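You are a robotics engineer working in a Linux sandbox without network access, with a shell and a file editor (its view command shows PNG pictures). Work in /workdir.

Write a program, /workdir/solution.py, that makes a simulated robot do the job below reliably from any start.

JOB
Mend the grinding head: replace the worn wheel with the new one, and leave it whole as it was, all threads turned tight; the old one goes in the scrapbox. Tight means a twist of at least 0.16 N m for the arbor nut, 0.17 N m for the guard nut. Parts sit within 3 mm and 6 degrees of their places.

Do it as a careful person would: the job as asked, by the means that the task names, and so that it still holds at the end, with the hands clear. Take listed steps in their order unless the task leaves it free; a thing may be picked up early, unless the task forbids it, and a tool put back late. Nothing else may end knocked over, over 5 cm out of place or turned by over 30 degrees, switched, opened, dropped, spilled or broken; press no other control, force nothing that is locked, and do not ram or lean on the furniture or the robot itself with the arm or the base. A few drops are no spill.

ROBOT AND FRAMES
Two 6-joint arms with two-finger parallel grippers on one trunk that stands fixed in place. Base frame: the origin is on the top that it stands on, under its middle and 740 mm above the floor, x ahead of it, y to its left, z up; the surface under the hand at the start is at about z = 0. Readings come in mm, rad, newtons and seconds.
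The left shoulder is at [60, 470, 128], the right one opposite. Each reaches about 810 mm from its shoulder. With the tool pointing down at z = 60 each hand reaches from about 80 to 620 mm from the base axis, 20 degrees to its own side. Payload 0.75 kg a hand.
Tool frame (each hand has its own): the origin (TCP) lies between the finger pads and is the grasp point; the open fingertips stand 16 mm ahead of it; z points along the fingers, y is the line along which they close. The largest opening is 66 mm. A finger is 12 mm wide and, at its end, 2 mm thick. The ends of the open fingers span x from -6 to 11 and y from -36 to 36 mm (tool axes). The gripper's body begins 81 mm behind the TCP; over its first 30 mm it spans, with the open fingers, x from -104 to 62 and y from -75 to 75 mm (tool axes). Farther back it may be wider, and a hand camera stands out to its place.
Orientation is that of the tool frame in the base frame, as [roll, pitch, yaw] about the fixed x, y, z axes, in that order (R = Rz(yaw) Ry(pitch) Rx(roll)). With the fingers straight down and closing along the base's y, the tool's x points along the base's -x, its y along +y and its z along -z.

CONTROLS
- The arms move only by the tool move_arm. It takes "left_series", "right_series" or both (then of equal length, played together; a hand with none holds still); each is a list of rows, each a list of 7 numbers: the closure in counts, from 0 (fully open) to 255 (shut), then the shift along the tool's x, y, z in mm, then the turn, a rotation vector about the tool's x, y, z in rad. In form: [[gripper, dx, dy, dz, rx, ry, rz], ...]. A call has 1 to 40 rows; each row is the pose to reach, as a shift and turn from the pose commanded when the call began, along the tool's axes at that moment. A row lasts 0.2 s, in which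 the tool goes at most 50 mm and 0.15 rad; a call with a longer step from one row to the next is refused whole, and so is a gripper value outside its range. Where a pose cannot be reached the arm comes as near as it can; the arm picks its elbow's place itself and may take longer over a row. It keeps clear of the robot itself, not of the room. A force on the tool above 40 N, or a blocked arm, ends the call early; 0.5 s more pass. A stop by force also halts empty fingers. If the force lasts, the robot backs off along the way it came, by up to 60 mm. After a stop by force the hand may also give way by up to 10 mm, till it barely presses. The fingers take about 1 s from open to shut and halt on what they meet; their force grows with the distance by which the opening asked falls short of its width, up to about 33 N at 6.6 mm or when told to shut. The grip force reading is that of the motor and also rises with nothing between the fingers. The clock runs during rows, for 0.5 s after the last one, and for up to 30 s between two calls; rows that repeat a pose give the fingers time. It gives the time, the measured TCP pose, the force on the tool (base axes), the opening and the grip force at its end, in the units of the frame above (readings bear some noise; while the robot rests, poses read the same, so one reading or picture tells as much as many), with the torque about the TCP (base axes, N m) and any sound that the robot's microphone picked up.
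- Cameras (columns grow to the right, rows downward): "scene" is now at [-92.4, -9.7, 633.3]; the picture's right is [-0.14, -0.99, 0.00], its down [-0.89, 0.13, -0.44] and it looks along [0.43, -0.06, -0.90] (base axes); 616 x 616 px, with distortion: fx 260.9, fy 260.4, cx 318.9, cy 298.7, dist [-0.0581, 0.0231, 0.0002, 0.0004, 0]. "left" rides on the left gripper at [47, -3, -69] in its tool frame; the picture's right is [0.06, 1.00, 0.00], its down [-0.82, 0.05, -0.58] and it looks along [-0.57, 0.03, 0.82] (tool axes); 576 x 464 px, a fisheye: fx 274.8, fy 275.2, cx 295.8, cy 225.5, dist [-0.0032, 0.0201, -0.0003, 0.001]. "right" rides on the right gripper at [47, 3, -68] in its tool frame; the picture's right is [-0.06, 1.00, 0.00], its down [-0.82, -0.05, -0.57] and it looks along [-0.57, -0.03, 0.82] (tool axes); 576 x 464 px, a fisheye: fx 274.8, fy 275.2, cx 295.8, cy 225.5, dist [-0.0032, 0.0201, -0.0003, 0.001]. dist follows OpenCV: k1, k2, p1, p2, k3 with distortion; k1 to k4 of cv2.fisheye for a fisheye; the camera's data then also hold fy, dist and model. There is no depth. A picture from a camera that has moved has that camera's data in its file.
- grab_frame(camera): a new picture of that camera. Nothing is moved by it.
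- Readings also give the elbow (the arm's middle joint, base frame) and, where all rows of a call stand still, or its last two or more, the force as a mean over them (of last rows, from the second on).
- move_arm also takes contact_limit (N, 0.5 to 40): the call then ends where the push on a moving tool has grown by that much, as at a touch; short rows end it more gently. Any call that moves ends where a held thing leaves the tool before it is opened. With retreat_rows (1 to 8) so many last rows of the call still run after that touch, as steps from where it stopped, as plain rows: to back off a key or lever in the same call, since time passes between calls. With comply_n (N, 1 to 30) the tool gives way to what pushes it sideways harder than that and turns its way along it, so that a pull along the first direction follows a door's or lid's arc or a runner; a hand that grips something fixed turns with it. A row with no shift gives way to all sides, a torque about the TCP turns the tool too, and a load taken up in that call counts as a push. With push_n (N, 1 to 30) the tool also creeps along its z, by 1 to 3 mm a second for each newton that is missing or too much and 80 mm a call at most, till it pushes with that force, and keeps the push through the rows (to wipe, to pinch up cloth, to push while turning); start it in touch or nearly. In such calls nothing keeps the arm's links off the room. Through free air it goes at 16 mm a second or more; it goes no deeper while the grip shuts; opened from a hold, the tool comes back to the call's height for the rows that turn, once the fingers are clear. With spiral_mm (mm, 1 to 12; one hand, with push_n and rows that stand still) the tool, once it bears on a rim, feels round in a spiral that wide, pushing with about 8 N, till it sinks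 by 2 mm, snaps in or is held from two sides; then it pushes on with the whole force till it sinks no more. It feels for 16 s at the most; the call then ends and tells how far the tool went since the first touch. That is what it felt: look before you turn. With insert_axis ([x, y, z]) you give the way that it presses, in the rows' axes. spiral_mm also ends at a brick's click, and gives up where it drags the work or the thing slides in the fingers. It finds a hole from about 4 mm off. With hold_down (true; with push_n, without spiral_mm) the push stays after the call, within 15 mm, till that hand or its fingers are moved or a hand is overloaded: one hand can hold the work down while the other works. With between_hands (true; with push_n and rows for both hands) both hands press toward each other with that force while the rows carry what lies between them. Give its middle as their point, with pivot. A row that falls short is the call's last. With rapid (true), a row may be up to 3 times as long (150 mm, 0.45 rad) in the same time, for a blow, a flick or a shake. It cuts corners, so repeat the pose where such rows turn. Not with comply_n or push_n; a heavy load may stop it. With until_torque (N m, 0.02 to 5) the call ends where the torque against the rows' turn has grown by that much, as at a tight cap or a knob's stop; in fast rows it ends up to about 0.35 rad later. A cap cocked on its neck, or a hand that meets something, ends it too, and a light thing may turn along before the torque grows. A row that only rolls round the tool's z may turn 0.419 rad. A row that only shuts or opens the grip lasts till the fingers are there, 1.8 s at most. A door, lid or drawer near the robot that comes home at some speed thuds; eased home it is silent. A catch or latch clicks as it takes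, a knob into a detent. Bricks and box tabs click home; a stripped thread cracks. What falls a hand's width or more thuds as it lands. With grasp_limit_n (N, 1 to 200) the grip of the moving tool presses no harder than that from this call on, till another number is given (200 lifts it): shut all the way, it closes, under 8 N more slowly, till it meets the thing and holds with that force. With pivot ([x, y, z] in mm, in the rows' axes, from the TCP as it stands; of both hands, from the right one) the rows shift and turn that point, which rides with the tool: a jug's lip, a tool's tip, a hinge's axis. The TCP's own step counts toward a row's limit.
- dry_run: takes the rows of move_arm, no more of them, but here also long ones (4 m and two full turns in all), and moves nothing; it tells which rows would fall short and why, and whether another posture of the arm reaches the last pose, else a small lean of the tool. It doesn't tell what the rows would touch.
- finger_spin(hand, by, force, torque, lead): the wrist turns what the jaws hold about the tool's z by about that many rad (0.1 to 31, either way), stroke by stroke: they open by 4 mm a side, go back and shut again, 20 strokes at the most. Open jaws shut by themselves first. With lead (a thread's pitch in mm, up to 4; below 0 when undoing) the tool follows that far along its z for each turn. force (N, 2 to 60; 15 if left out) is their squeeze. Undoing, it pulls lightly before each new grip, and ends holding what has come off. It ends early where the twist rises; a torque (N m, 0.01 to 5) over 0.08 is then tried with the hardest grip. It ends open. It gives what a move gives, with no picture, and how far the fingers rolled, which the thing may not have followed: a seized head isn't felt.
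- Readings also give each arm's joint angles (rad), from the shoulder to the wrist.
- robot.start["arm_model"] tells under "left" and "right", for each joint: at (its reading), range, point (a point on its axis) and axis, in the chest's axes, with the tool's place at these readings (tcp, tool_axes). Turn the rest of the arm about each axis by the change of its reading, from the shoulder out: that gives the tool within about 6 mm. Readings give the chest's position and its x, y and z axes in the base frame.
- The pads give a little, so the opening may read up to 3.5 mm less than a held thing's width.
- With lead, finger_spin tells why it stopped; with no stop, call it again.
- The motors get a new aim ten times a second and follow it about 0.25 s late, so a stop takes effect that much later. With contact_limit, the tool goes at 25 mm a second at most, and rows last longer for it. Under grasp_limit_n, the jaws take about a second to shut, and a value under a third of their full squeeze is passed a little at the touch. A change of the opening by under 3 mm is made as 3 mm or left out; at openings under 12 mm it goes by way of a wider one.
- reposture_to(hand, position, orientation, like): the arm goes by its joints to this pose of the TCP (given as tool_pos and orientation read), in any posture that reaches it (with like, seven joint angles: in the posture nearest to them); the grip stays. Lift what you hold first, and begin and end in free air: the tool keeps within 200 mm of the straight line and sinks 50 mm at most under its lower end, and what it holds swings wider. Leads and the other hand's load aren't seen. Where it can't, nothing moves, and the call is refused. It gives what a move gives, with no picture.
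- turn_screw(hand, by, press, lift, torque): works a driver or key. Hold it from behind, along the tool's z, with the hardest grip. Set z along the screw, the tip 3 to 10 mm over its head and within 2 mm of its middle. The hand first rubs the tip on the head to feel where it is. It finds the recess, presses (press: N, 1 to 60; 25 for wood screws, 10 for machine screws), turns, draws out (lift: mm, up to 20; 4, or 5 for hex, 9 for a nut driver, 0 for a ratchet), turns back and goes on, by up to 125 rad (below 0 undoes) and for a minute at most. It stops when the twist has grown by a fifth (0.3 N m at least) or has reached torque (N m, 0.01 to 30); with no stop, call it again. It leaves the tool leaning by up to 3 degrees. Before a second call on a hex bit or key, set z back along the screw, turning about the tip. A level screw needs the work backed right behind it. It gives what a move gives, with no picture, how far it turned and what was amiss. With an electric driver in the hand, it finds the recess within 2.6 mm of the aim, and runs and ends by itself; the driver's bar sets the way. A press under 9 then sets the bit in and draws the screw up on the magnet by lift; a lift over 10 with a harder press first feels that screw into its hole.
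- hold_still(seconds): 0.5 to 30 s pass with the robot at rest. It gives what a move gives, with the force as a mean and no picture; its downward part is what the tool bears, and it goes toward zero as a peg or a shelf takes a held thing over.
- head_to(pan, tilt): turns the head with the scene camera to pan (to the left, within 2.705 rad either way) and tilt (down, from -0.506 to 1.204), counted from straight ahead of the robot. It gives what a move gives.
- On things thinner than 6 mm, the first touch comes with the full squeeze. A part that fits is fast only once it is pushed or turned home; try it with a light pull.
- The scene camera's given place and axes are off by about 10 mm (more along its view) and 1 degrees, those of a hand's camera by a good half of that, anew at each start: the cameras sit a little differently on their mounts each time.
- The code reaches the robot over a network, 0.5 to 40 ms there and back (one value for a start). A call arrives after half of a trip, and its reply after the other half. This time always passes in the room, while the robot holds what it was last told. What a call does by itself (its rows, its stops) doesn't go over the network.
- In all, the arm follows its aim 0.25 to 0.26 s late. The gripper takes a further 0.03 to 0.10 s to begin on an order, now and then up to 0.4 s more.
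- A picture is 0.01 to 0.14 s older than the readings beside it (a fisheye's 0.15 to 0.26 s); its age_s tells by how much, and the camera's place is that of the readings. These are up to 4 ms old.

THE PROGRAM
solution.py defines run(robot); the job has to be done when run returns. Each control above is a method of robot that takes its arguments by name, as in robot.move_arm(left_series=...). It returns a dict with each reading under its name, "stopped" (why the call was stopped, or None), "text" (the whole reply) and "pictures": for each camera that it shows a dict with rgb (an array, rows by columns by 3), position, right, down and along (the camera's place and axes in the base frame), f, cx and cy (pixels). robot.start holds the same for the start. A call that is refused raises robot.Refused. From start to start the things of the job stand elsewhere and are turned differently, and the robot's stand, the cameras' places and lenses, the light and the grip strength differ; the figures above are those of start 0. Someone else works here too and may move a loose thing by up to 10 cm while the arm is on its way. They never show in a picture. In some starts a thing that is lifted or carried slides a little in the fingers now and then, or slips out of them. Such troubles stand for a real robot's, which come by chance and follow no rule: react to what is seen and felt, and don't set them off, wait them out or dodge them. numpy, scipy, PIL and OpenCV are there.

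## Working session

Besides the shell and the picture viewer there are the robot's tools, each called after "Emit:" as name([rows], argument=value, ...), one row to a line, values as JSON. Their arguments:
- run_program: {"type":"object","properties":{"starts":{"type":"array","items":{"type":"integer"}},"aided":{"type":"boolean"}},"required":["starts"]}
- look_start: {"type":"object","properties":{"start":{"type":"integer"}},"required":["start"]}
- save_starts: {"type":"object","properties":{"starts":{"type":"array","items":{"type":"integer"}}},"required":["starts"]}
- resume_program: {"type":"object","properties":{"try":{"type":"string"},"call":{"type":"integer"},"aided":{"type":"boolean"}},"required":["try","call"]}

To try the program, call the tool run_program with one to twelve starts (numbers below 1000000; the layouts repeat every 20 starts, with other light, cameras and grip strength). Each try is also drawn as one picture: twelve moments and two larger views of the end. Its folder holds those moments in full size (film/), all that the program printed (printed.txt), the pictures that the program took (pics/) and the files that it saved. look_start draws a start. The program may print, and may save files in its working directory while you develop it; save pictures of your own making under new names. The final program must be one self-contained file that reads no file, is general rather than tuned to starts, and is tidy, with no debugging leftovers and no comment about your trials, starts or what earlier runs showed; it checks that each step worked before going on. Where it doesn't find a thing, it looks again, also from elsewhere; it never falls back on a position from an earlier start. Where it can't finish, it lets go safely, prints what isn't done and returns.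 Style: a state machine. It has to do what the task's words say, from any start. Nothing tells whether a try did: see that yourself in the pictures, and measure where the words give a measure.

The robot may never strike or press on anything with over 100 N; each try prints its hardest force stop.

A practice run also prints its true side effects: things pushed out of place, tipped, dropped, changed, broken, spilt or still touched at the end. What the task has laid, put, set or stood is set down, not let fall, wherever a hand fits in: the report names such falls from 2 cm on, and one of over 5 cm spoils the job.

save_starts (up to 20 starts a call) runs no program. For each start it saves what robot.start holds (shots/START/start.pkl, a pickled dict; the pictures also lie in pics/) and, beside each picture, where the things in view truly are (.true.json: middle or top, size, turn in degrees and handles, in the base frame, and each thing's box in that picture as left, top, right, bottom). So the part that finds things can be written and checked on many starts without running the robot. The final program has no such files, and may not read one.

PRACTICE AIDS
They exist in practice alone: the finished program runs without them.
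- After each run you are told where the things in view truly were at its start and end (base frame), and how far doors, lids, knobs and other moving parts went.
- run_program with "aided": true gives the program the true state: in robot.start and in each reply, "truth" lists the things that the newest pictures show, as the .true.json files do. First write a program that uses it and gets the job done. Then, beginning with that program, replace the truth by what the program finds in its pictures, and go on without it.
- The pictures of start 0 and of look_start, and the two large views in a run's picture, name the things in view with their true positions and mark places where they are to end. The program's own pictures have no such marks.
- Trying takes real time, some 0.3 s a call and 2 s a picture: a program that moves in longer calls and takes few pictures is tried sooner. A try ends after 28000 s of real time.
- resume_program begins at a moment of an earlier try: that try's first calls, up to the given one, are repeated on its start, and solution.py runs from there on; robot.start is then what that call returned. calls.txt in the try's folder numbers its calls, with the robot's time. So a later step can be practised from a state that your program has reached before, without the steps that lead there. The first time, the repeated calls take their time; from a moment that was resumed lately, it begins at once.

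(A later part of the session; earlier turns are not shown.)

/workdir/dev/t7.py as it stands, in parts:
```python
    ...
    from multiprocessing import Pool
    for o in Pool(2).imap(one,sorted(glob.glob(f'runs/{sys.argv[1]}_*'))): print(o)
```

Emit:
run_program(starts=[201,202,204,206,207,210,212,217,220,234,236,239], aided=false)

```text
start 201: the program ran to its end; ended at 1247 s after 744 calls; force stops 0; side effects: none; picture: runs/031_start201/film.png
truly, at the start (base frame, mm): wheel guard middle [255.0, 65.0, 90.0], turned -90.0 degrees; new wheel middle [145.0, -85.0, 10.0], turned -84.0 degrees; guard nut middle [255.0, 139.0, 118.0], turned -90.0 degrees; guard nut middle [255.0, -9.0, 118.0], turned -90.0 degrees; worn wheel middle [255.0, 65.0, 55.0], turned -90.0 degrees; scrapbox top [181.0, -243.0, 4.0], turned -78.0 degrees; guard rest middle [341.0, 315.0, 42.0], turned -90.0 degrees; guard board middle [305.0, 315.0, 9.0], turned -90.0 degrees; scrapbox middle [181.0, -243.0, 18.0], turned -78.0 degrees; wheel change leaflet middle [567.0, -19.0, 133.0], turned -89.0 degrees
truly, at the end (base frame, mm): wheel guard middle [254.0, 66.0, 90.0], turned -90.0 degrees; new wheel middle [255.0, 65.0, 55.0], turned -85.0 degrees; outer flange middle [255.0, 65.0, 70.0], turned -173.0 degrees; guard nut middle [255.0, 139.0, 119.0], turned 148.0 degrees; guard nut middle [255.0, -9.0, 119.0], turned 108.0 degrees; worn wheel middle [183.0, -244.0, 14.0], turned -149.0 degrees; scrapbox top [181.0, -243.0, 4.0], turned -78.0 degrees; guard rest middle [341.0, 315.0, 42.0], turned -90.0 degrees; guard board middle [305.0, 315.0, 9.0], turned -90.0 degrees; scrapbox middle [181.0, -243.0, 18.0], turned -78.0 degrees
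The arbor nut holds 0.42 N m.
The right guard nut holds 0.34 N m.
The left guard nut holds 0.33 N m.
The right guard nut holds 0.35 N m.
The left guard nut holds 0.31 N m.
The new wheel is on, the nuts are tight and the worn wheel is in the scrapbox.

start 202: the program ran to its end; ended at 1519 s after 851 calls; force stops 0; side effects: none; picture: runs/031_start202/film.png
truly, at the start (base frame, mm): wheel guard middle [255.0, 65.0, 90.0], turned -90.0 degrees; new wheel middle [132.0, 61.0, 10.0], turned -66.0 degrees; guard nut middle [255.0, 139.0, 118.0], turned -90.0 degrees; guard nut middle [255.0, -9.0, 118.0], turned -90.0 degrees; worn wheel middle [255.0, 65.0, 55.0], turned -90.0 degrees; scrapbox top [219.0, -191.0, 4.0], turned 120.0 degrees; guard rest middle [341.0, 315.0, 42.0], turned -90.0 degrees; scrapbox middle [219.0, -191.0, 18.0], turned 120.0 degrees; wheel change leaflet middle [565.0, -38.0, 133.0], turned -91.0 degrees; guard board middle [305.0, 315.0, 9.0], turned -90.0 degrees
truly, at the end (base frame, mm): wheel guard middle [255.0, 66.0, 90.0], turned -90.0 degrees; new wheel middle [255.0, 65.0, 55.0], turned -26.0 degrees; guard nut middle [255.0, 139.0, 118.0], turned -58.0 degrees; guard nut middle [255.0, -9.0, 119.0], turned -121.0 degrees; worn wheel middle [220.0, -191.0, 14.0], turned 1.0 degrees; scrapbox top [219.0, -191.0, 4.0], turned 120.0 degrees; guard rest middle [341.0, 315.0, 42.0], turned -90.0 degrees; guard board middle [305.0, 315.0, 9.0], turned -90.0 degrees; scrapbox middle [219.0, -191.0, 18.0], turned 120.0 degrees
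The arbor nut holds 0.29 N m.
The right guard nut holds 0.28 N m.
The left guard nut holds 0.43 N m.
The right guard nut holds 0.37 N m.
The left guard nut holds 0.27 N m.
The new wheel is on, the nuts are tight and the worn wheel is in the scrapbox.

start 204: the program ran to its end; ended at 1332 s after 788 calls; force stops 0; side effects: none; picture: runs/031_start204/film.png
truly, at the start (base frame, mm): wheel guard middle [255.0, 65.0, 90.0], turned -90.0 degrees; new wheel middle [396.0, -104.0, 10.0], turned 94.0 degrees; guard nut middle [255.0, 139.0, 118.0], turned -90.0 degrees; guard nut middle [255.0, -9.0, 118.0], turned -90.0 degrees; worn wheel middle [255.0, 65.0, 55.0], turned -90.0 degrees; scrapbox top [272.0, -162.0, 4.0], turned -6.0 degrees; guard rest middle [341.0, 315.0, 42.0], turned -90.0 degrees; scrapbox middle [272.0, -162.0, 18.0], turned -6.0 degrees; guard board middle [305.0, 315.0, 9.0], turned -90.0 degrees; wheel change leaflet middle [585.0, 1.0, 133.0], turned -92.0 degrees
truly, at the end (base frame, mm): wheel guard middle [256.0, 66.0, 90.0], turned -90.0 degrees; new wheel middle [255.0, 65.0, 55.0], turned 49.0 degrees; outer flange middle [255.0, 65.0, 70.0], turned -102.0 degrees; guard nut middle [255.0, 139.0, 118.0], turned -164.0 degrees; guard nut middle [255.0, -9.0, 119.0], turned -106.0 degrees; worn wheel middle [270.0, -161.0, 14.0], turned 145.0 degrees; scrapbox top [272.0, -162.0, 4.0], turned -6.0 degrees; guard rest middle [341.0, 315.0, 42.0], turned -90.0 degrees; guard board middle [305.0, 315.0, 9.0], turned -90.0 degrees; scrapbox middle [272.0, -162.0, 18.0], turned -6.0 degrees
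new wheel on: the new wheel slipped out of the fingers
The arbor nut holds 0.31 N m.
The right guard nut holds 0.42 N m.
The left guard nut holds 0.40 N m.
The right guard nut holds 0.35 N m.
The left guard nut holds 0.35 N m.
The new wheel is on, the nuts are tight and the worn wheel is in the scrapbox.

start 206: the program ran to its end; ended at 1273 s after 732 calls; force stops 0; side effects: none; picture: runs/031_start206/film.png
truly, at the start (base frame, mm): wheel guard middle [255.0, 65.0, 90.0], turned -90.0 degrees; new wheel middle [162.0, -31.0, 10.0], turned -161.0 degrees; guard nut middle [255.0, 139.0, 118.0], turned -90.0 degrees; guard nut middle [255.0, -9.0, 118.0], turned -90.0 degrees; worn wheel middle [255.0, 65.0, 55.0], turned -90.0 degrees; scrapbox top [336.0, -143.0, 4.0], turned -128.0 degrees; guard rest middle [341.0, 315.0, 42.0], turned -90.0 degrees; scrapbox middle [336.0, -143.0, 18.0], turned -128.0 degrees; guard board middle [305.0, 315.0, 9.0], turned -90.0 degrees; wheel change leaflet middle [582.0, 39.0, 133.0], turned -101.0 degrees
truly, at the end (base frame, mm): wheel guard middle [255.0, 65.0, 90.0], turned -90.0 degrees; new wheel middle [255.0, 65.0, 55.0], turned -141.0 degrees; outer flange middle [255.0, 65.0, 70.0], turned 80.0 degrees; arbor nut middle [255.0, 65.0, 84.0], turned -64.0 degrees; guard nut middle [255.0, 139.0, 118.0], turned 88.0 degrees; guard nut middle [255.0, -9.0, 119.0], turned -162.0 degrees; worn wheel middle [338.0, -142.0, 14.0], turned -168.0 degrees; scrapbox top [336.0, -143.0, 4.0], turned -128.0 degrees; guard rest middle [341.0, 315.0, 42.0], turned -90.0 degrees; guard board middle [305.0, 315.0, 9.0], turned -90.0 degrees; scrapbox middle [336.0, -143.0, 18.0],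 turned -128.0 degrees
The arbor nut holds 0.37 N m.
The right guard nut holds 0.36 N m.
The left guard nut holds 0.31 N m.
The right guard nut holds 0.41 N m.
The left guard nut holds 0.37 N m.
The new wheel is on, the nuts are tight and the worn wheel is in the scrapbox.

start 207: the program ran to its end; ended at 1377 s after 811 calls; force stops 0; side effects: none; picture: runs/031_start207/film.png
truly, at the start (base frame, mm): wheel guard middle [255.0, 65.0, 90.0], turned -90.0 degrees; new wheel middle [351.0, -86.0, 10.0], turned -91.0 degrees; guard nut middle [255.0, 139.0, 118.0], turned -90.0 degrees; guard nut middle [255.0, -9.0, 118.0], turned -90.0 degrees; worn wheel middle [255.0, 65.0, 55.0], turned -90.0 degrees; scrapbox top [199.0, -155.0, 4.0], turned -125.0 degrees; guard rest middle [341.0, 315.0, 42.0], turned -90.0 degrees; scrapbox middle [199.0, -155.0, 18.0], turned -125.0 degrees; guard board middle [305.0, 315.0, 9.0], turned -90.0 degrees; wheel change leaflet middle [537.0, -57.0, 133.0], turned -83.0 degrees
truly, at the end (base frame, mm): wheel guard middle [255.0, 65.0, 90.0], turned -90.0 degrees; new wheel middle [255.0, 65.0, 55.0], turned 159.0 degrees; guard nut middle [255.0, 139.0, 119.0], turned -10.0 degrees; guard nut middle [255.0, -9.0, 119.0], turned -176.0 degrees; worn wheel middle [200.0, -154.0, 14.0], turned 35.0 degrees; scrapbox top [199.0, -155.0, 4.0], turned -125.0 degrees; guard rest middle [341.0, 315.0, 42.0], turned -90.0 degrees; guard board middle [305.0, 315.0, 9.0], turned -90.0 degrees; scrapbox middle [199.0, -155.0, 18.0], turned -125.0 degrees
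The arbor nut holds 0.39 N m.
The right guard nut holds 0.40 N m.
The left guard nut holds 0.34 N m.
The right guard nut holds 0.38 N m.
The left guard nut holds 0.35 N m.
The new wheel is on, the nuts are tight and the worn wheel is in the scrapbox.

start 210: the program ran to its end; ended at 1381 s after 767 calls; force stops 0; side effects: none; picture: runs/031_start210/film.png
truly, at the start (base frame, mm): wheel guard middle [255.0, 65.0, 90.0], turned -90.0 degrees; new wheel middle [371.0, 97.0, 10.0], turned 112.0 degrees; guard nut middle [255.0, 139.0, 118.0], turned -90.0 degrees; guard nut middle [255.0, -9.0, 118.0], turned -90.0 degrees; worn wheel middle [255.0, 65.0, 55.0], turned -90.0 degrees; scrapbox top [332.0, -147.0, 4.0], turned 22.0 degrees; scrapbox middle [332.0, -147.0, 18.0], turned 22.0 degrees; guard rest middle [341.0, 315.0, 42.0], turned -90.0 degrees; wheel change leaflet middle [562.0, 85.0, 133.0], turned -84.0 degrees; guard board middle [305.0, 315.0, 9.0], turned -90.0 degrees
truly, at the end (base frame, mm): wheel guard middle [255.0, 65.0, 90.0], turned -90.0 degrees; new wheel middle [255.0, 65.0, 55.0], turned 110.0 degrees; outer flange middle [255.0, 65.0, 70.0], turned -125.0 degrees; arbor nut middle [255.0, 65.0, 84.0], turned -86.0 degrees; guard nut middle [255.0, 139.0, 118.0], turned -74.0 degrees; guard nut middle [255.0, -9.0, 119.0], turned -175.0 degrees; worn wheel middle [332.0, -147.0, 14.0], turned 167.0 degrees; scrapbox top [332.0, -147.0, 4.0], turned 22.0 degrees; guard rest middle [341.0, 315.0, 42.0], turned -90.0 degrees; guard board middle [305.0, 315.0, 9.0], turned -90.0 degrees; scrapbox middle [332.0, -147.0, 18.0], turned 22.0 degrees
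new wheel on: the new wheel slipped out of the fingers
The arbor nut holds 0.27 N m.
The right guard nut holds 0.41 N m.
The left guard nut holds 0.36 N m.
The right guard nut holds 0.30 N m.
The left guard nut holds 0.33 N m.
The new wheel is on, the nuts are tight and the worn wheel is in the scrapbox.

start 212: the program ran to its end; ended at 1606 s after 932 calls; force stops 0; side effects: none; picture: runs/031_start212/film.png
truly, at the start (base frame, mm): wheel guard middle [255.0, 65.0, 90.0], turned -90.0 degrees; new wheel middle [379.0, 134.0, 10.0], turned 66.0 degrees; guard nut middle [255.0, 139.0, 118.0], turned -90.0 degrees; guard nut middle [255.0, -9.0, 118.0], turned -90.0 degrees; worn wheel middle [255.0, 65.0, 55.0], turned -90.0 degrees; scrapbox top [268.0, -215.0, 4.0], turned -115.0 degrees; scrapbox middle [268.0, -215.0, 18.0], turned -115.0 degrees; guard rest middle [341.0, 315.0, 42.0], turned -90.0 degrees; guard board middle [305.0, 315.0, 9.0], turned -90.0 degrees; wheel change leaflet middle [549.0, 111.0, 133.0], turned -86.0 degrees
truly, at the end (base frame, mm): wheel guard middle [255.0, 65.0, 90.0], turned -90.0 degrees; new wheel middle [255.0, 65.0, 55.0], turned 56.0 degrees; outer flange middle [255.0, 65.0, 70.0], turned -89.0 degrees; guard nut middle [255.0, 139.0, 118.0], turned -120.0 degrees; guard nut middle [255.0, -9.0, 119.0], turned -54.0 degrees; worn wheel middle [270.0, -214.0, 14.0], turned 105.0 degrees; scrapbox top [268.0, -215.0, 4.0], turned -115.0 degrees; guard rest middle [341.0, 315.0, 42.0], turned -90.0 degrees; guard board middle [305.0, 315.0, 9.0], turned -90.0 degrees; scrapbox middle [268.0, -215.0, 18.0], turned -115.0 degrees; wheel change leaflet middle [549.0, 111.0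, 133.0], turned -86.0 degrees
The arbor nut holds 0.42 N m.
right guard nut on: the right guard nut slipped out of the fingers
right guard nut on: the right guard nut slipped out of the fingers
The right guard nut holds 0.42 N m.
The left guard nut holds 0.26 N m.
The right guard nut holds 0.31 N m.
The left guard nut holds 0.31 N m.
The new wheel is on, the nuts are tight and the worn wheel is in the scrapbox.

start 217: the program ran to its end; ended at 1349 s after 763 calls; force stops 0; side effects: none; picture: runs/031_start217/film.png
truly, at the start (base frame, mm): wheel guard middle [255.0, 65.0, 90.0], turned -90.0 degrees; new wheel middle [340.0, -1.0, 10.0], turned -178.0 degrees; guard nut middle [255.0, 139.0, 118.0], turned -90.0 degrees; guard nut middle [255.0, -9.0, 118.0], turned -90.0 degrees; worn wheel middle [255.0, 65.0, 55.0], turned -90.0 degrees; scrapbox top [281.0, -230.0, 4.0], turned -89.0 degrees; wheel change leaflet middle [519.0, -51.0, 133.0], turned -79.0 degrees; guard rest middle [341.0, 315.0, 42.0], turned -90.0 degrees; scrapbox middle [281.0, -230.0, 18.0], turned -89.0 degrees; guard board middle [305.0, 315.0, 9.0], turned -90.0 degrees
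truly, at the end (base frame, mm): wheel guard middle [255.0, 65.0, 90.0], turned -90.0 degrees; new wheel middle [255.0, 65.0, 55.0], turned 152.0 degrees; outer flange middle [255.0, 65.0, 70.0], turned 160.0 degrees; guard nut middle [255.0, 139.0, 118.0], turned -11.0 degrees; guard nut middle [255.0, -9.0, 119.0], turned -131.0 degrees; worn wheel middle [282.0, -232.0, 14.0], turned 130.0 degrees; scrapbox top [281.0, -230.0, 4.0], turned -89.0 degrees; guard rest middle [341.0, 315.0, 42.0], turned -90.0 degrees; guard board middle [305.0, 315.0, 9.0], turned -90.0 degrees; scrapbox middle [281.0, -230.0, 18.0], turned -89.0 degrees
The arbor nut holds 0.40 N m.
The right guard nut holds 0.37 N m.
The left guard nut holds 0.36 N m.
The right guard nut holds 0.34 N m.
The left guard nut holds 0.37 N m.
The new wheel is on, the nuts are tight and the worn wheel is in the scrapbox.

start 220: the program ran to its end; ended at 1323 s after 783 calls; force stops 0; side effects: none; picture: runs/031_start220/film.png
truly, at the start (base frame, mm): wheel guard middle [255.0, 65.0, 90.0], turned -90.0 degrees; new wheel middle [133.0, -8.0, 10.0], turned 102.0 degrees; guard nut middle [255.0, 139.0, 118.0], turned -90.0 degrees; guard nut middle [255.0, -9.0, 118.0], turned -90.0 degrees; worn wheel middle [255.0, 65.0, 55.0], turned -90.0 degrees; scrapbox top [221.0, -203.0, 4.0], turned -104.0 degrees; scrapbox middle [221.0, -203.0, 18.0], turned -104.0 degrees; guard rest middle [341.0, 315.0, 42.0], turned -90.0 degrees; guard board middle [305.0, 315.0, 9.0], turned -90.0 degrees; wheel change leaflet middle [560.0, 46.0, 133.0], turned -91.0 degrees
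truly, at the end (base frame, mm): wheel guard middle [254.0, 66.0, 90.0], turned -90.0 degrees; new wheel middle [255.0, 65.0, 55.0], turned 101.0 degrees; outer flange middle [255.0, 65.0, 70.0], turned -103.0 degrees; guard nut middle [255.0, 139.0, 118.0], turned -13.0 degrees; guard nut middle [255.0, -9.0, 119.0], turned -31.0 degrees; worn wheel middle [223.0, -204.0, 14.0], turned -144.0 degrees; scrapbox top [221.0, -203.0, 4.0], turned -104.0 degrees; guard rest middle [341.0, 315.0, 42.0], turned -90.0 degrees; guard board middle [305.0, 315.0, 9.0], turned -90.0 degrees; scrapbox middle [221.0, -203.0, 18.0], turned -104.0 degrees
The arbor nut holds 0.25 N m.
The right guard nut holds 0.29 N m.
The left guard nut holds 0.36 N m.
The right guard nut holds 0.37 N m.
The left guard nut holds 0.36 N m.
The new wheel is on, the nuts are tight and the worn wheel is in the scrapbox.

start 234: the program ran to its end; ended at 1234 s after 696 calls; force stops 0; side effects: none; picture: runs/031_start234/film.png
truly, at the start (base frame, mm): wheel guard middle [255.0, 65.0, 90.0], turned -90.0 degrees; new wheel middle [113.0, -35.0, 10.0], turned -141.0 degrees; guard nut middle [255.0, 139.0, 118.0], turned -90.0 degrees; guard nut middle [255.0, -9.0, 118.0], turned -90.0 degrees; worn wheel middle [255.0, 65.0, 55.0], turned -90.0 degrees; scrapbox top [192.0, -226.0, 4.0], turned -157.0 degrees; guard rest middle [341.0, 315.0, 42.0], turned -90.0 degrees; guard board middle [305.0, 315.0, 9.0], turned -90.0 degrees; scrapbox middle [192.0, -226.0, 18.0], turned -157.0 degrees; wheel change leaflet middle [594.0, -58.0, 133.0], turned -91.0 degrees
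truly, at the end (base frame, mm): wheel guard middle [255.0, 65.0, 90.0], turned -90.0 degrees; new wheel middle [255.0, 65.0, 55.0], turned -131.0 degrees; outer flange middle [255.0, 65.0, 70.0], turned -91.0 degrees; guard nut middle [255.0, 139.0, 118.0], turned -71.0 degrees; guard nut middle [255.0, -9.0, 119.0], turned 20.0 degrees; worn wheel middle [191.0, -227.0, 14.0], turned 143.0 degrees; scrapbox top [192.0, -227.0, 4.0], turned -157.0 degrees; guard rest middle [341.0, 315.0, 42.0], turned -90.0 degrees; guard board middle [305.0, 315.0, 9.0], turned -90.0 degrees; scrapbox middle [192.0, -227.0, 18.0], turned -157.0 degrees
The arbor nut holds 0.43 N m.
The right guard nut holds 0.34 N m.
The left guard nut holds 0.34 N m.
The right guard nut holds 0.29 N m.
The left guard nut holds 0.34 N m.
The new wheel is on, the nuts are tight and the worn wheel is in the scrapbox.

start 236: the program ran to its end; ended at 1346 s after 789 calls; force stops 0; side effects: none; picture: runs/031_start236/film.png
truly, at the start (base frame, mm): wheel guard middle [255.0, 65.0, 90.0], turned -90.0 degrees; new wheel middle [372.0, 33.0, 10.0], turned -177.0 degrees; guard nut middle [255.0, 139.0, 118.0], turned -90.0 degrees; guard nut middle [255.0, -9.0, 118.0], turned -90.0 degrees; worn wheel middle [255.0, 65.0, 55.0], turned -90.0 degrees; scrapbox top [144.0, -143.0, 4.0], turned 53.0 degrees; guard rest middle [341.0, 315.0, 42.0], turned -90.0 degrees; guard board middle [305.0, 315.0, 9.0], turned -90.0 degrees; scrapbox middle [144.0, -143.0, 18.0], turned 53.0 degrees; wheel change leaflet middle [540.0, 71.0, 133.0], turned -90.0 degrees
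truly, at the end (base frame, mm): wheel guard middle [256.0, 66.0, 90.0], turned -90.0 degrees; new wheel middle [255.0, 65.0, 55.0], turned -177.0 degrees; outer flange middle [255.0, 65.0, 70.0], turned 173.0 degrees; guard nut middle [255.0, 139.0, 118.0], turned 94.0 degrees; guard nut middle [255.0, -9.0, 119.0], turned -102.0 degrees; worn wheel middle [144.0, -143.0, 14.0], turned -127.0 degrees; scrapbox top [144.0, -143.0, 4.0], turned 53.0 degrees; guard rest middle [341.0, 315.0, 42.0], turned -90.0 degrees; guard board middle [305.0, 315.0, 9.0], turned -90.0 degrees; scrapbox middle [144.0, -143.0, 18.0], turned 53.0 degrees
The arbor nut holds 0.47 N m.
The right guard nut holds 0.42 N m.
The left guard nut holds 0.42 N m.
The right guard nut holds 0.36 N m.
The left guard nut holds 0.34 N m.
The new wheel is on, the nuts are tight and the worn wheel is in the scrapbox.

start 239: the program ran to its end; ended at 1298 s after 766 calls; force stops 0; side effects: none; picture: runs/031_start239/film.png
truly, at the start (base frame, mm): wheel guard middle [255.0, 65.0, 90.0], turned -90.0 degrees; new wheel middle [274.0, -120.0, 10.0], turned -158.0 degrees; guard nut middle [255.0, 139.0, 118.0], turned -90.0 degrees; guard nut middle [255.0, -9.0, 118.0], turned -90.0 degrees; worn wheel middle [255.0, 65.0, 55.0], turned -90.0 degrees; scrapbox top [242.0, -263.0, 4.0], turned -120.0 degrees; guard rest middle [341.0, 315.0, 42.0], turned -90.0 degrees; guard board middle [305.0, 315.0, 9.0], turned -90.0 degrees; scrapbox middle [242.0, -263.0, 18.0], turned -120.0 degrees; wheel change leaflet middle [555.0, 65.0, 133.0], turned -96.0 degrees
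truly, at the end (base frame, mm): wheel guard middle [256.0, 64.0, 90.0], turned -90.0 degrees; new wheel middle [255.0, 65.0, 55.0], turned -108.0 degrees; outer flange middle [255.0, 65.0, 70.0], turned -100.0 degrees; guard nut middle [255.0, 139.0, 118.0], turned -12.0 degrees; guard nut middle [255.0, -9.0, 119.0], turned -157.0 degrees; worn wheel middle [242.0, -260.0, 14.0], turned -99.0 degrees; scrapbox top [244.0, -261.0, 4.0], turned -120.0 degrees; guard rest middle [341.0, 315.0, 42.0], turned -90.0 degrees; guard board middle [305.0, 315.0, 9.0], turned -90.0 degrees; scrapbox middle [244.0, -261.0, 18.0], turned -120.0 degrees
The arbor nut holds 0.27 N m.
The right guard nut holds 0.29 N m.
The left guard nut holds 0.42 N m.
The right guard nut holds 0.40 N m.
The left guard nut holds 0.37 N m.
The new wheel is on, the nuts are tight and the worn wheel is in the scrapbox.
```

```bash
cd /workdir; md5sum solution.py dev/solution_031.py; ls runs/031_start202 runs/031_start202/film; ls runs/031_start202/pics | tail -8; for d in runs/031_*; do echo $d $(wc -l < $d/calls.txt) $(grep -ciE "thud|crack" $d/calls.txt); done; tail -5 runs/031_start202/calls.txt | cut -c1-200
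```

```text
9fea5892e86689de697cf4d59c9211d2  solution.py
9fea5892e86689de697cf4d59c9211d2  dev/solution_031.py
runs/031_start202:
calls.txt
film
film.png
pics
printed.txt
solution.py

runs/031_start202/film:
00_0s.png
01_53s.png
02_106s.png
03_162s.png
04_237s.png
05_375s.png
06_518s.png
07_791s.png
08_931s.png
09_1088s.png
10_1345s.png
11_1519s.png
875_right.json
875_right.png
879_left.json
879_left.png
881_left.json
881_left.png
908_left.json
908_left.png
runs/031_start201 744 0
runs/031_start202 851 0
runs/031_start204 788 0
runs/031_start206 732 0
runs/031_start207 811 0
runs/031_start210 767 0
runs/031_start212 932 0
runs/031_start217 763 0
runs/031_start220 783 0
runs/031_start234 696 0
runs/031_start236 789 0
runs/031_start239 766 0
847 1510.8 s move_arm
848 1512.6 s move_arm
849 1512.6 s grab_frame
850 1517.3 s move_arm
851 1518.7 s move_arm
```

View /workdir/runs/031_start202/film.png

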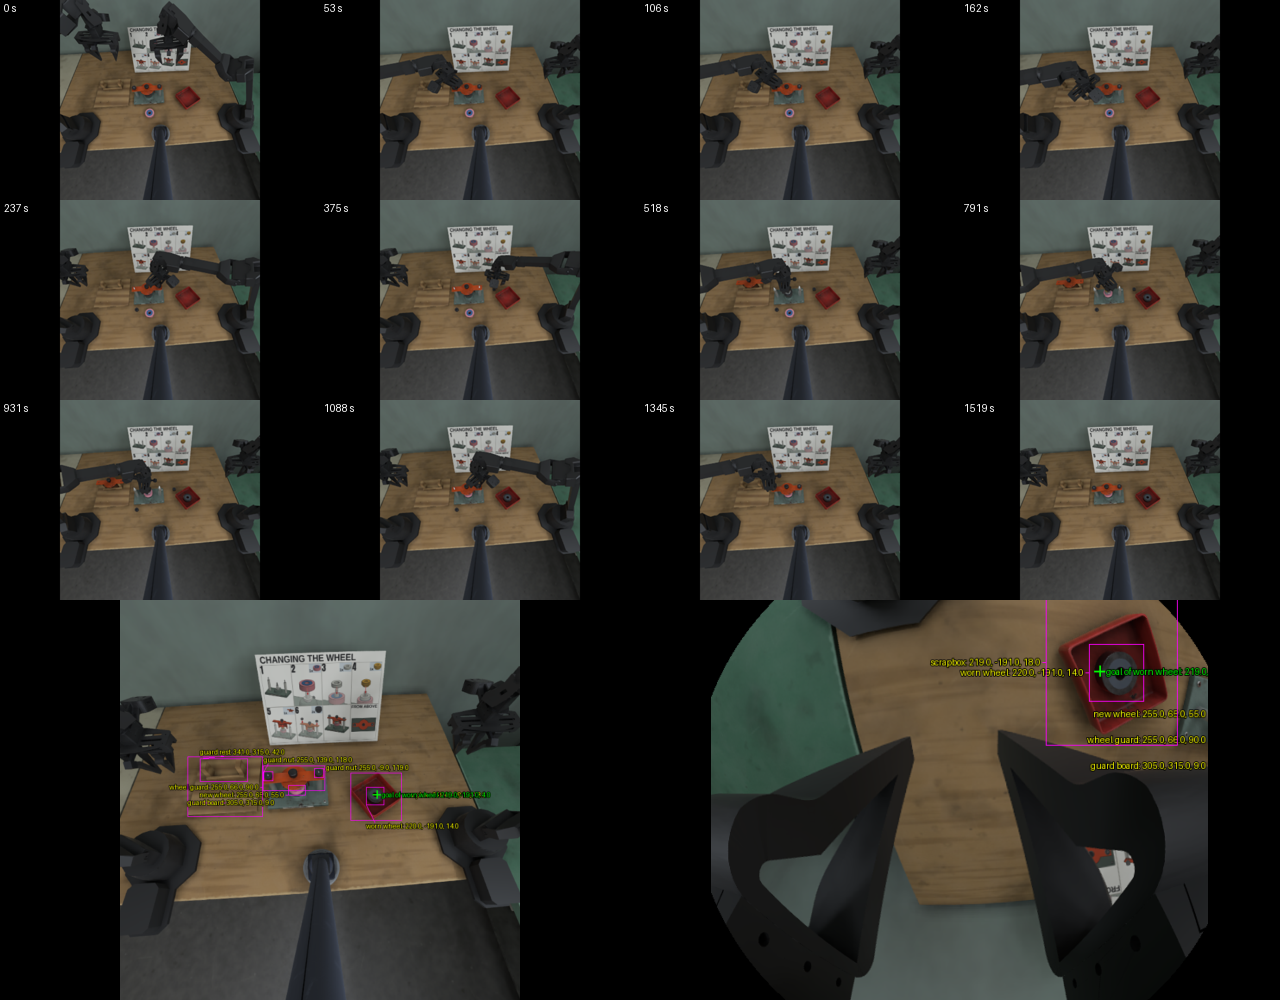

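View /workdir/runs/031_start207/film.png

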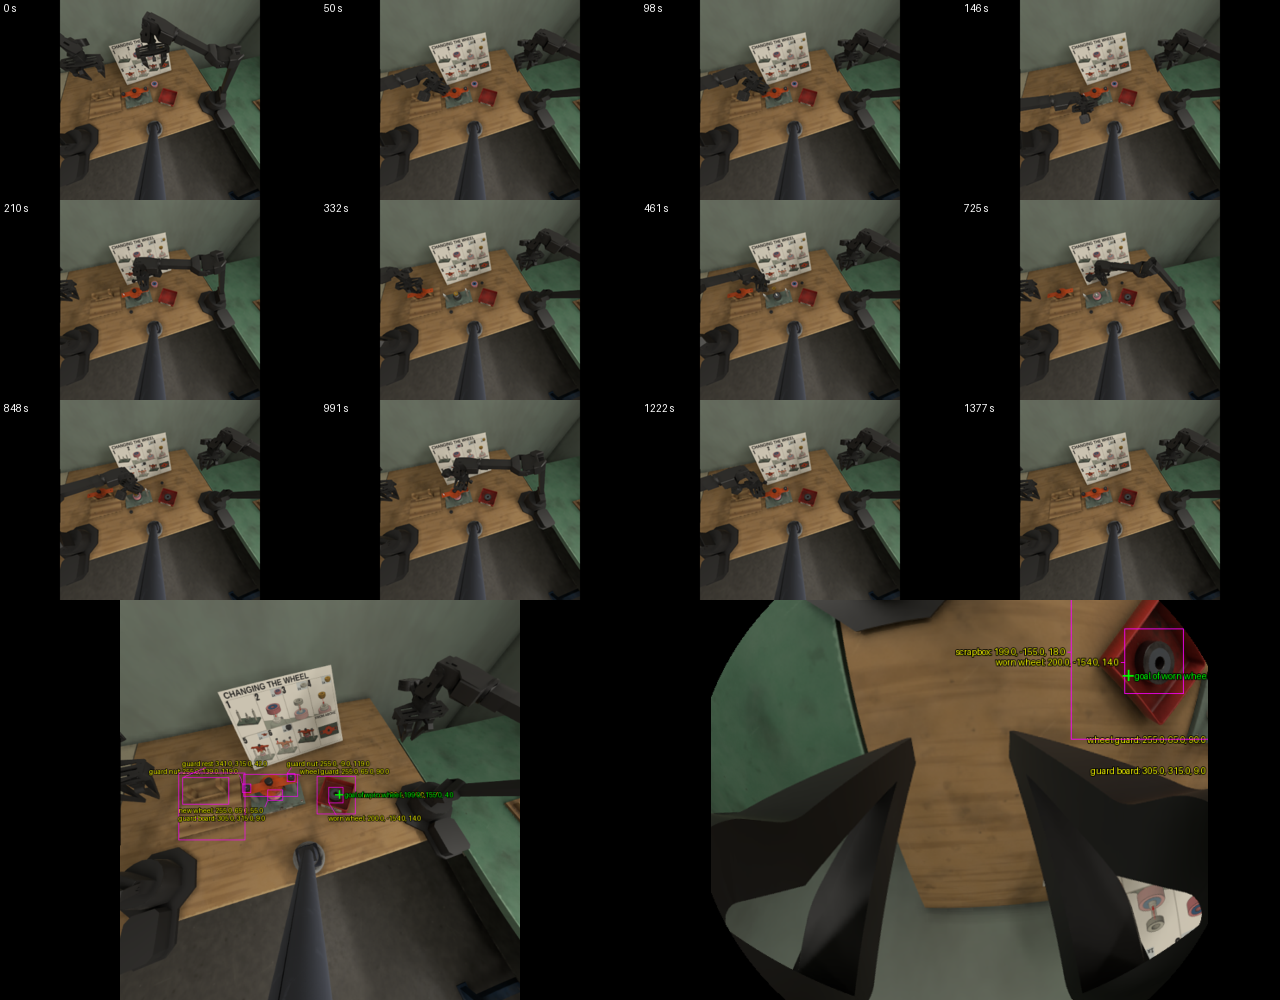

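```bash
cd /workdir; cat > dev/m31.py <<'E'
import glob, cv2, numpy as np, os, sys
tiles=[]; ends=[]
for d in sorted(glob.glob(f'runs/{sys.argv[1]}_*')):
    last=None
    for f in sorted(glob.glob(d+'/pics/*_left.png')+glob.glob(d+'/pics/*_right.png'), key=lambda f:int(os.path.basename(f).split('_')[0])):
        im=cv2.imread(f); h=cv2.cvtColor(im,cv2.COLOR_BGR2HSV)
        m=((h[...,0]>17)&(h[...,0]<30)&(h[...,1]>190)&(h[...,2]>70))
        m[:60]=0; m[380:]=0; m[:,:200]=0; m[:,400:]=0
        if m.sum()>1200: last=(f,np.argwhere(m).mean(0).astype(int))
    f,(r,c)=last; im=cv2.imread(f); r=np.clip(r+20,110,354)
    t=cv2.resize(im[r-110:r+110,c-110:c+110],(300,300)); cv2.putText(t,d[-3:]+' '+os.path.basename(f)[:-4],(4,16),0,0.55,(255,255,255),2); tiles.append(t)
    e=cv2.imread(sorted(glob.glob(d+'/film/*.png'))[-1]); H,W=e.shape[:2]
    e=cv2.resize(e[int(.28*H):int(.72*H),int(.12*W):int(.88*W)],(440,255)); cv2.putText(e,d[-3:],(4,16),0,0.55,(255,255,255),2); ends.append(e)
cv2.imwrite('view/arbor31.png',np.vstack([np.hstack(tiles[i:i+4]) for i in range(0,12,4)]))
cv2.imwrite('view/ends31.png',np.vstack([np.hstack(ends[i:i+3]) for i in range(0,12,3)]))
E
python dev/m31.py 031
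```

```text
Traceback (most recent call last):
  File "/workdir/dev/m31.py", line 10, in <module>
    f,(r,c)=last; im=cv2.imread(f); r=np.clip(r+20,110,354)
    ^^^^^^^
TypeError: cannot unpack non-iterable NoneType object
```

```bash
cd /workdir; sed -i 's/(h\[...,0\]>17)&(h\[...,0\]<30)&(h\[...,1\]>190)&(h\[...,2\]>70)/(h[...,0]>17)\&(h[...,0]<32)\&(h[...,1]>165)\&(h[...,2]>55)/; s/m.sum()>1200/m.sum()>700/' dev/m31.py; python dev/m31.py 031; ls runs/031_start201/pics | wc -l
```

```text
214
```

View /workdir/view/arbor31.png

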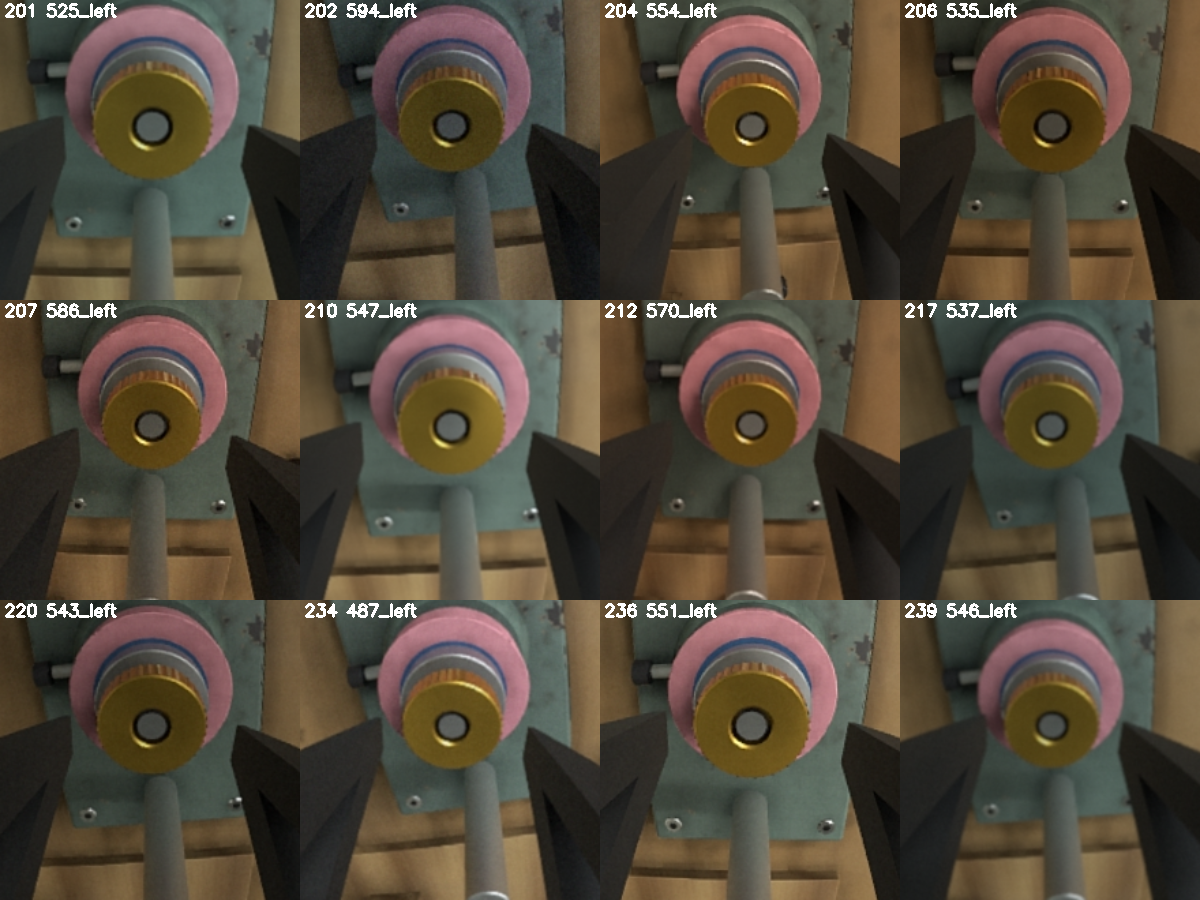

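View /workdir/view/ends31.png

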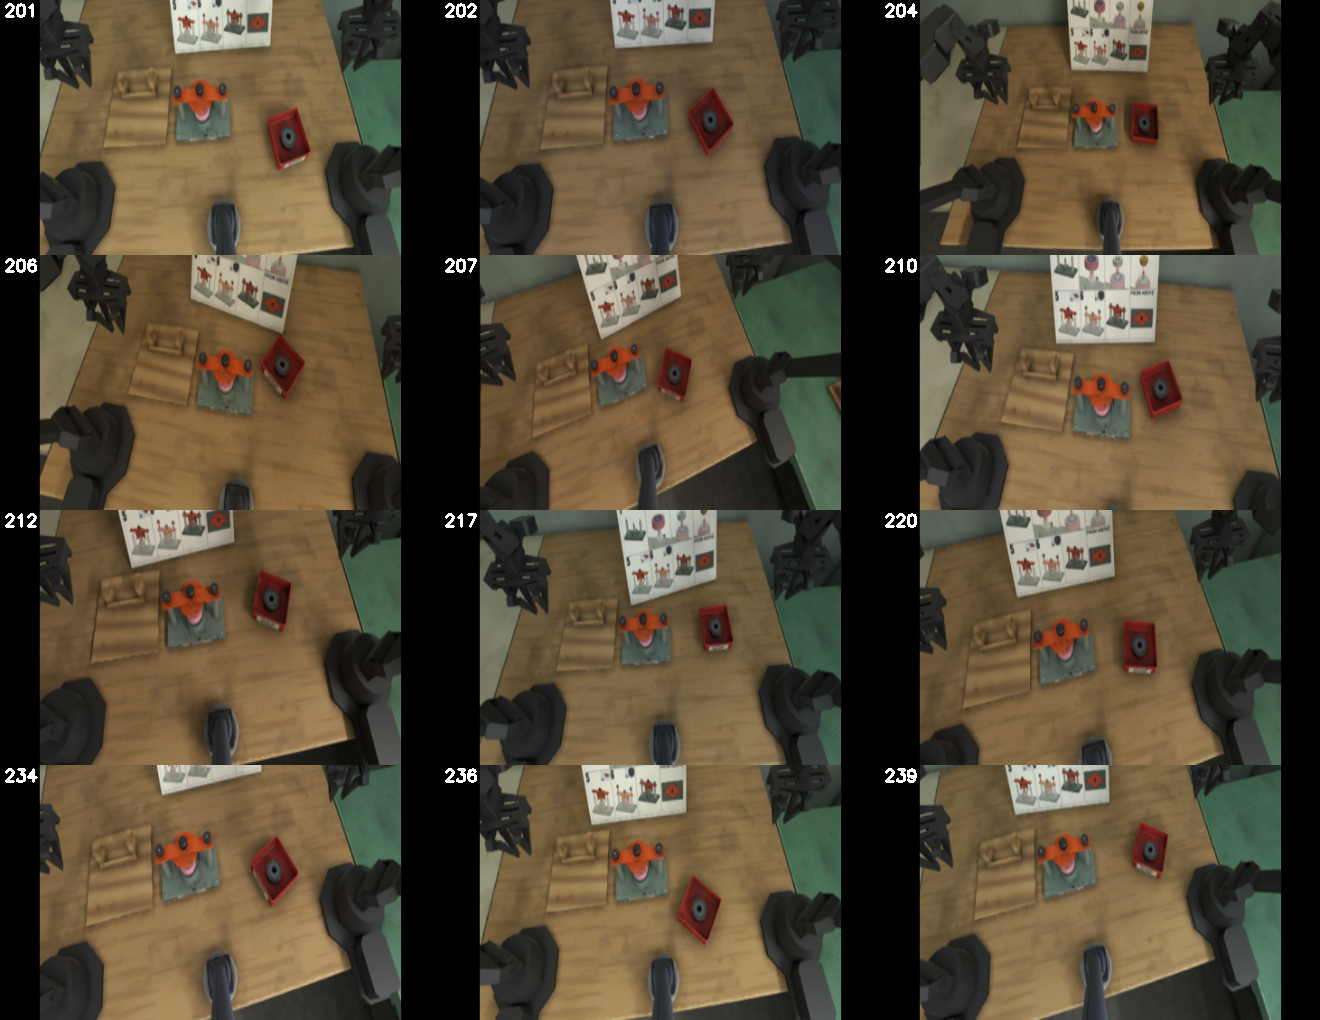

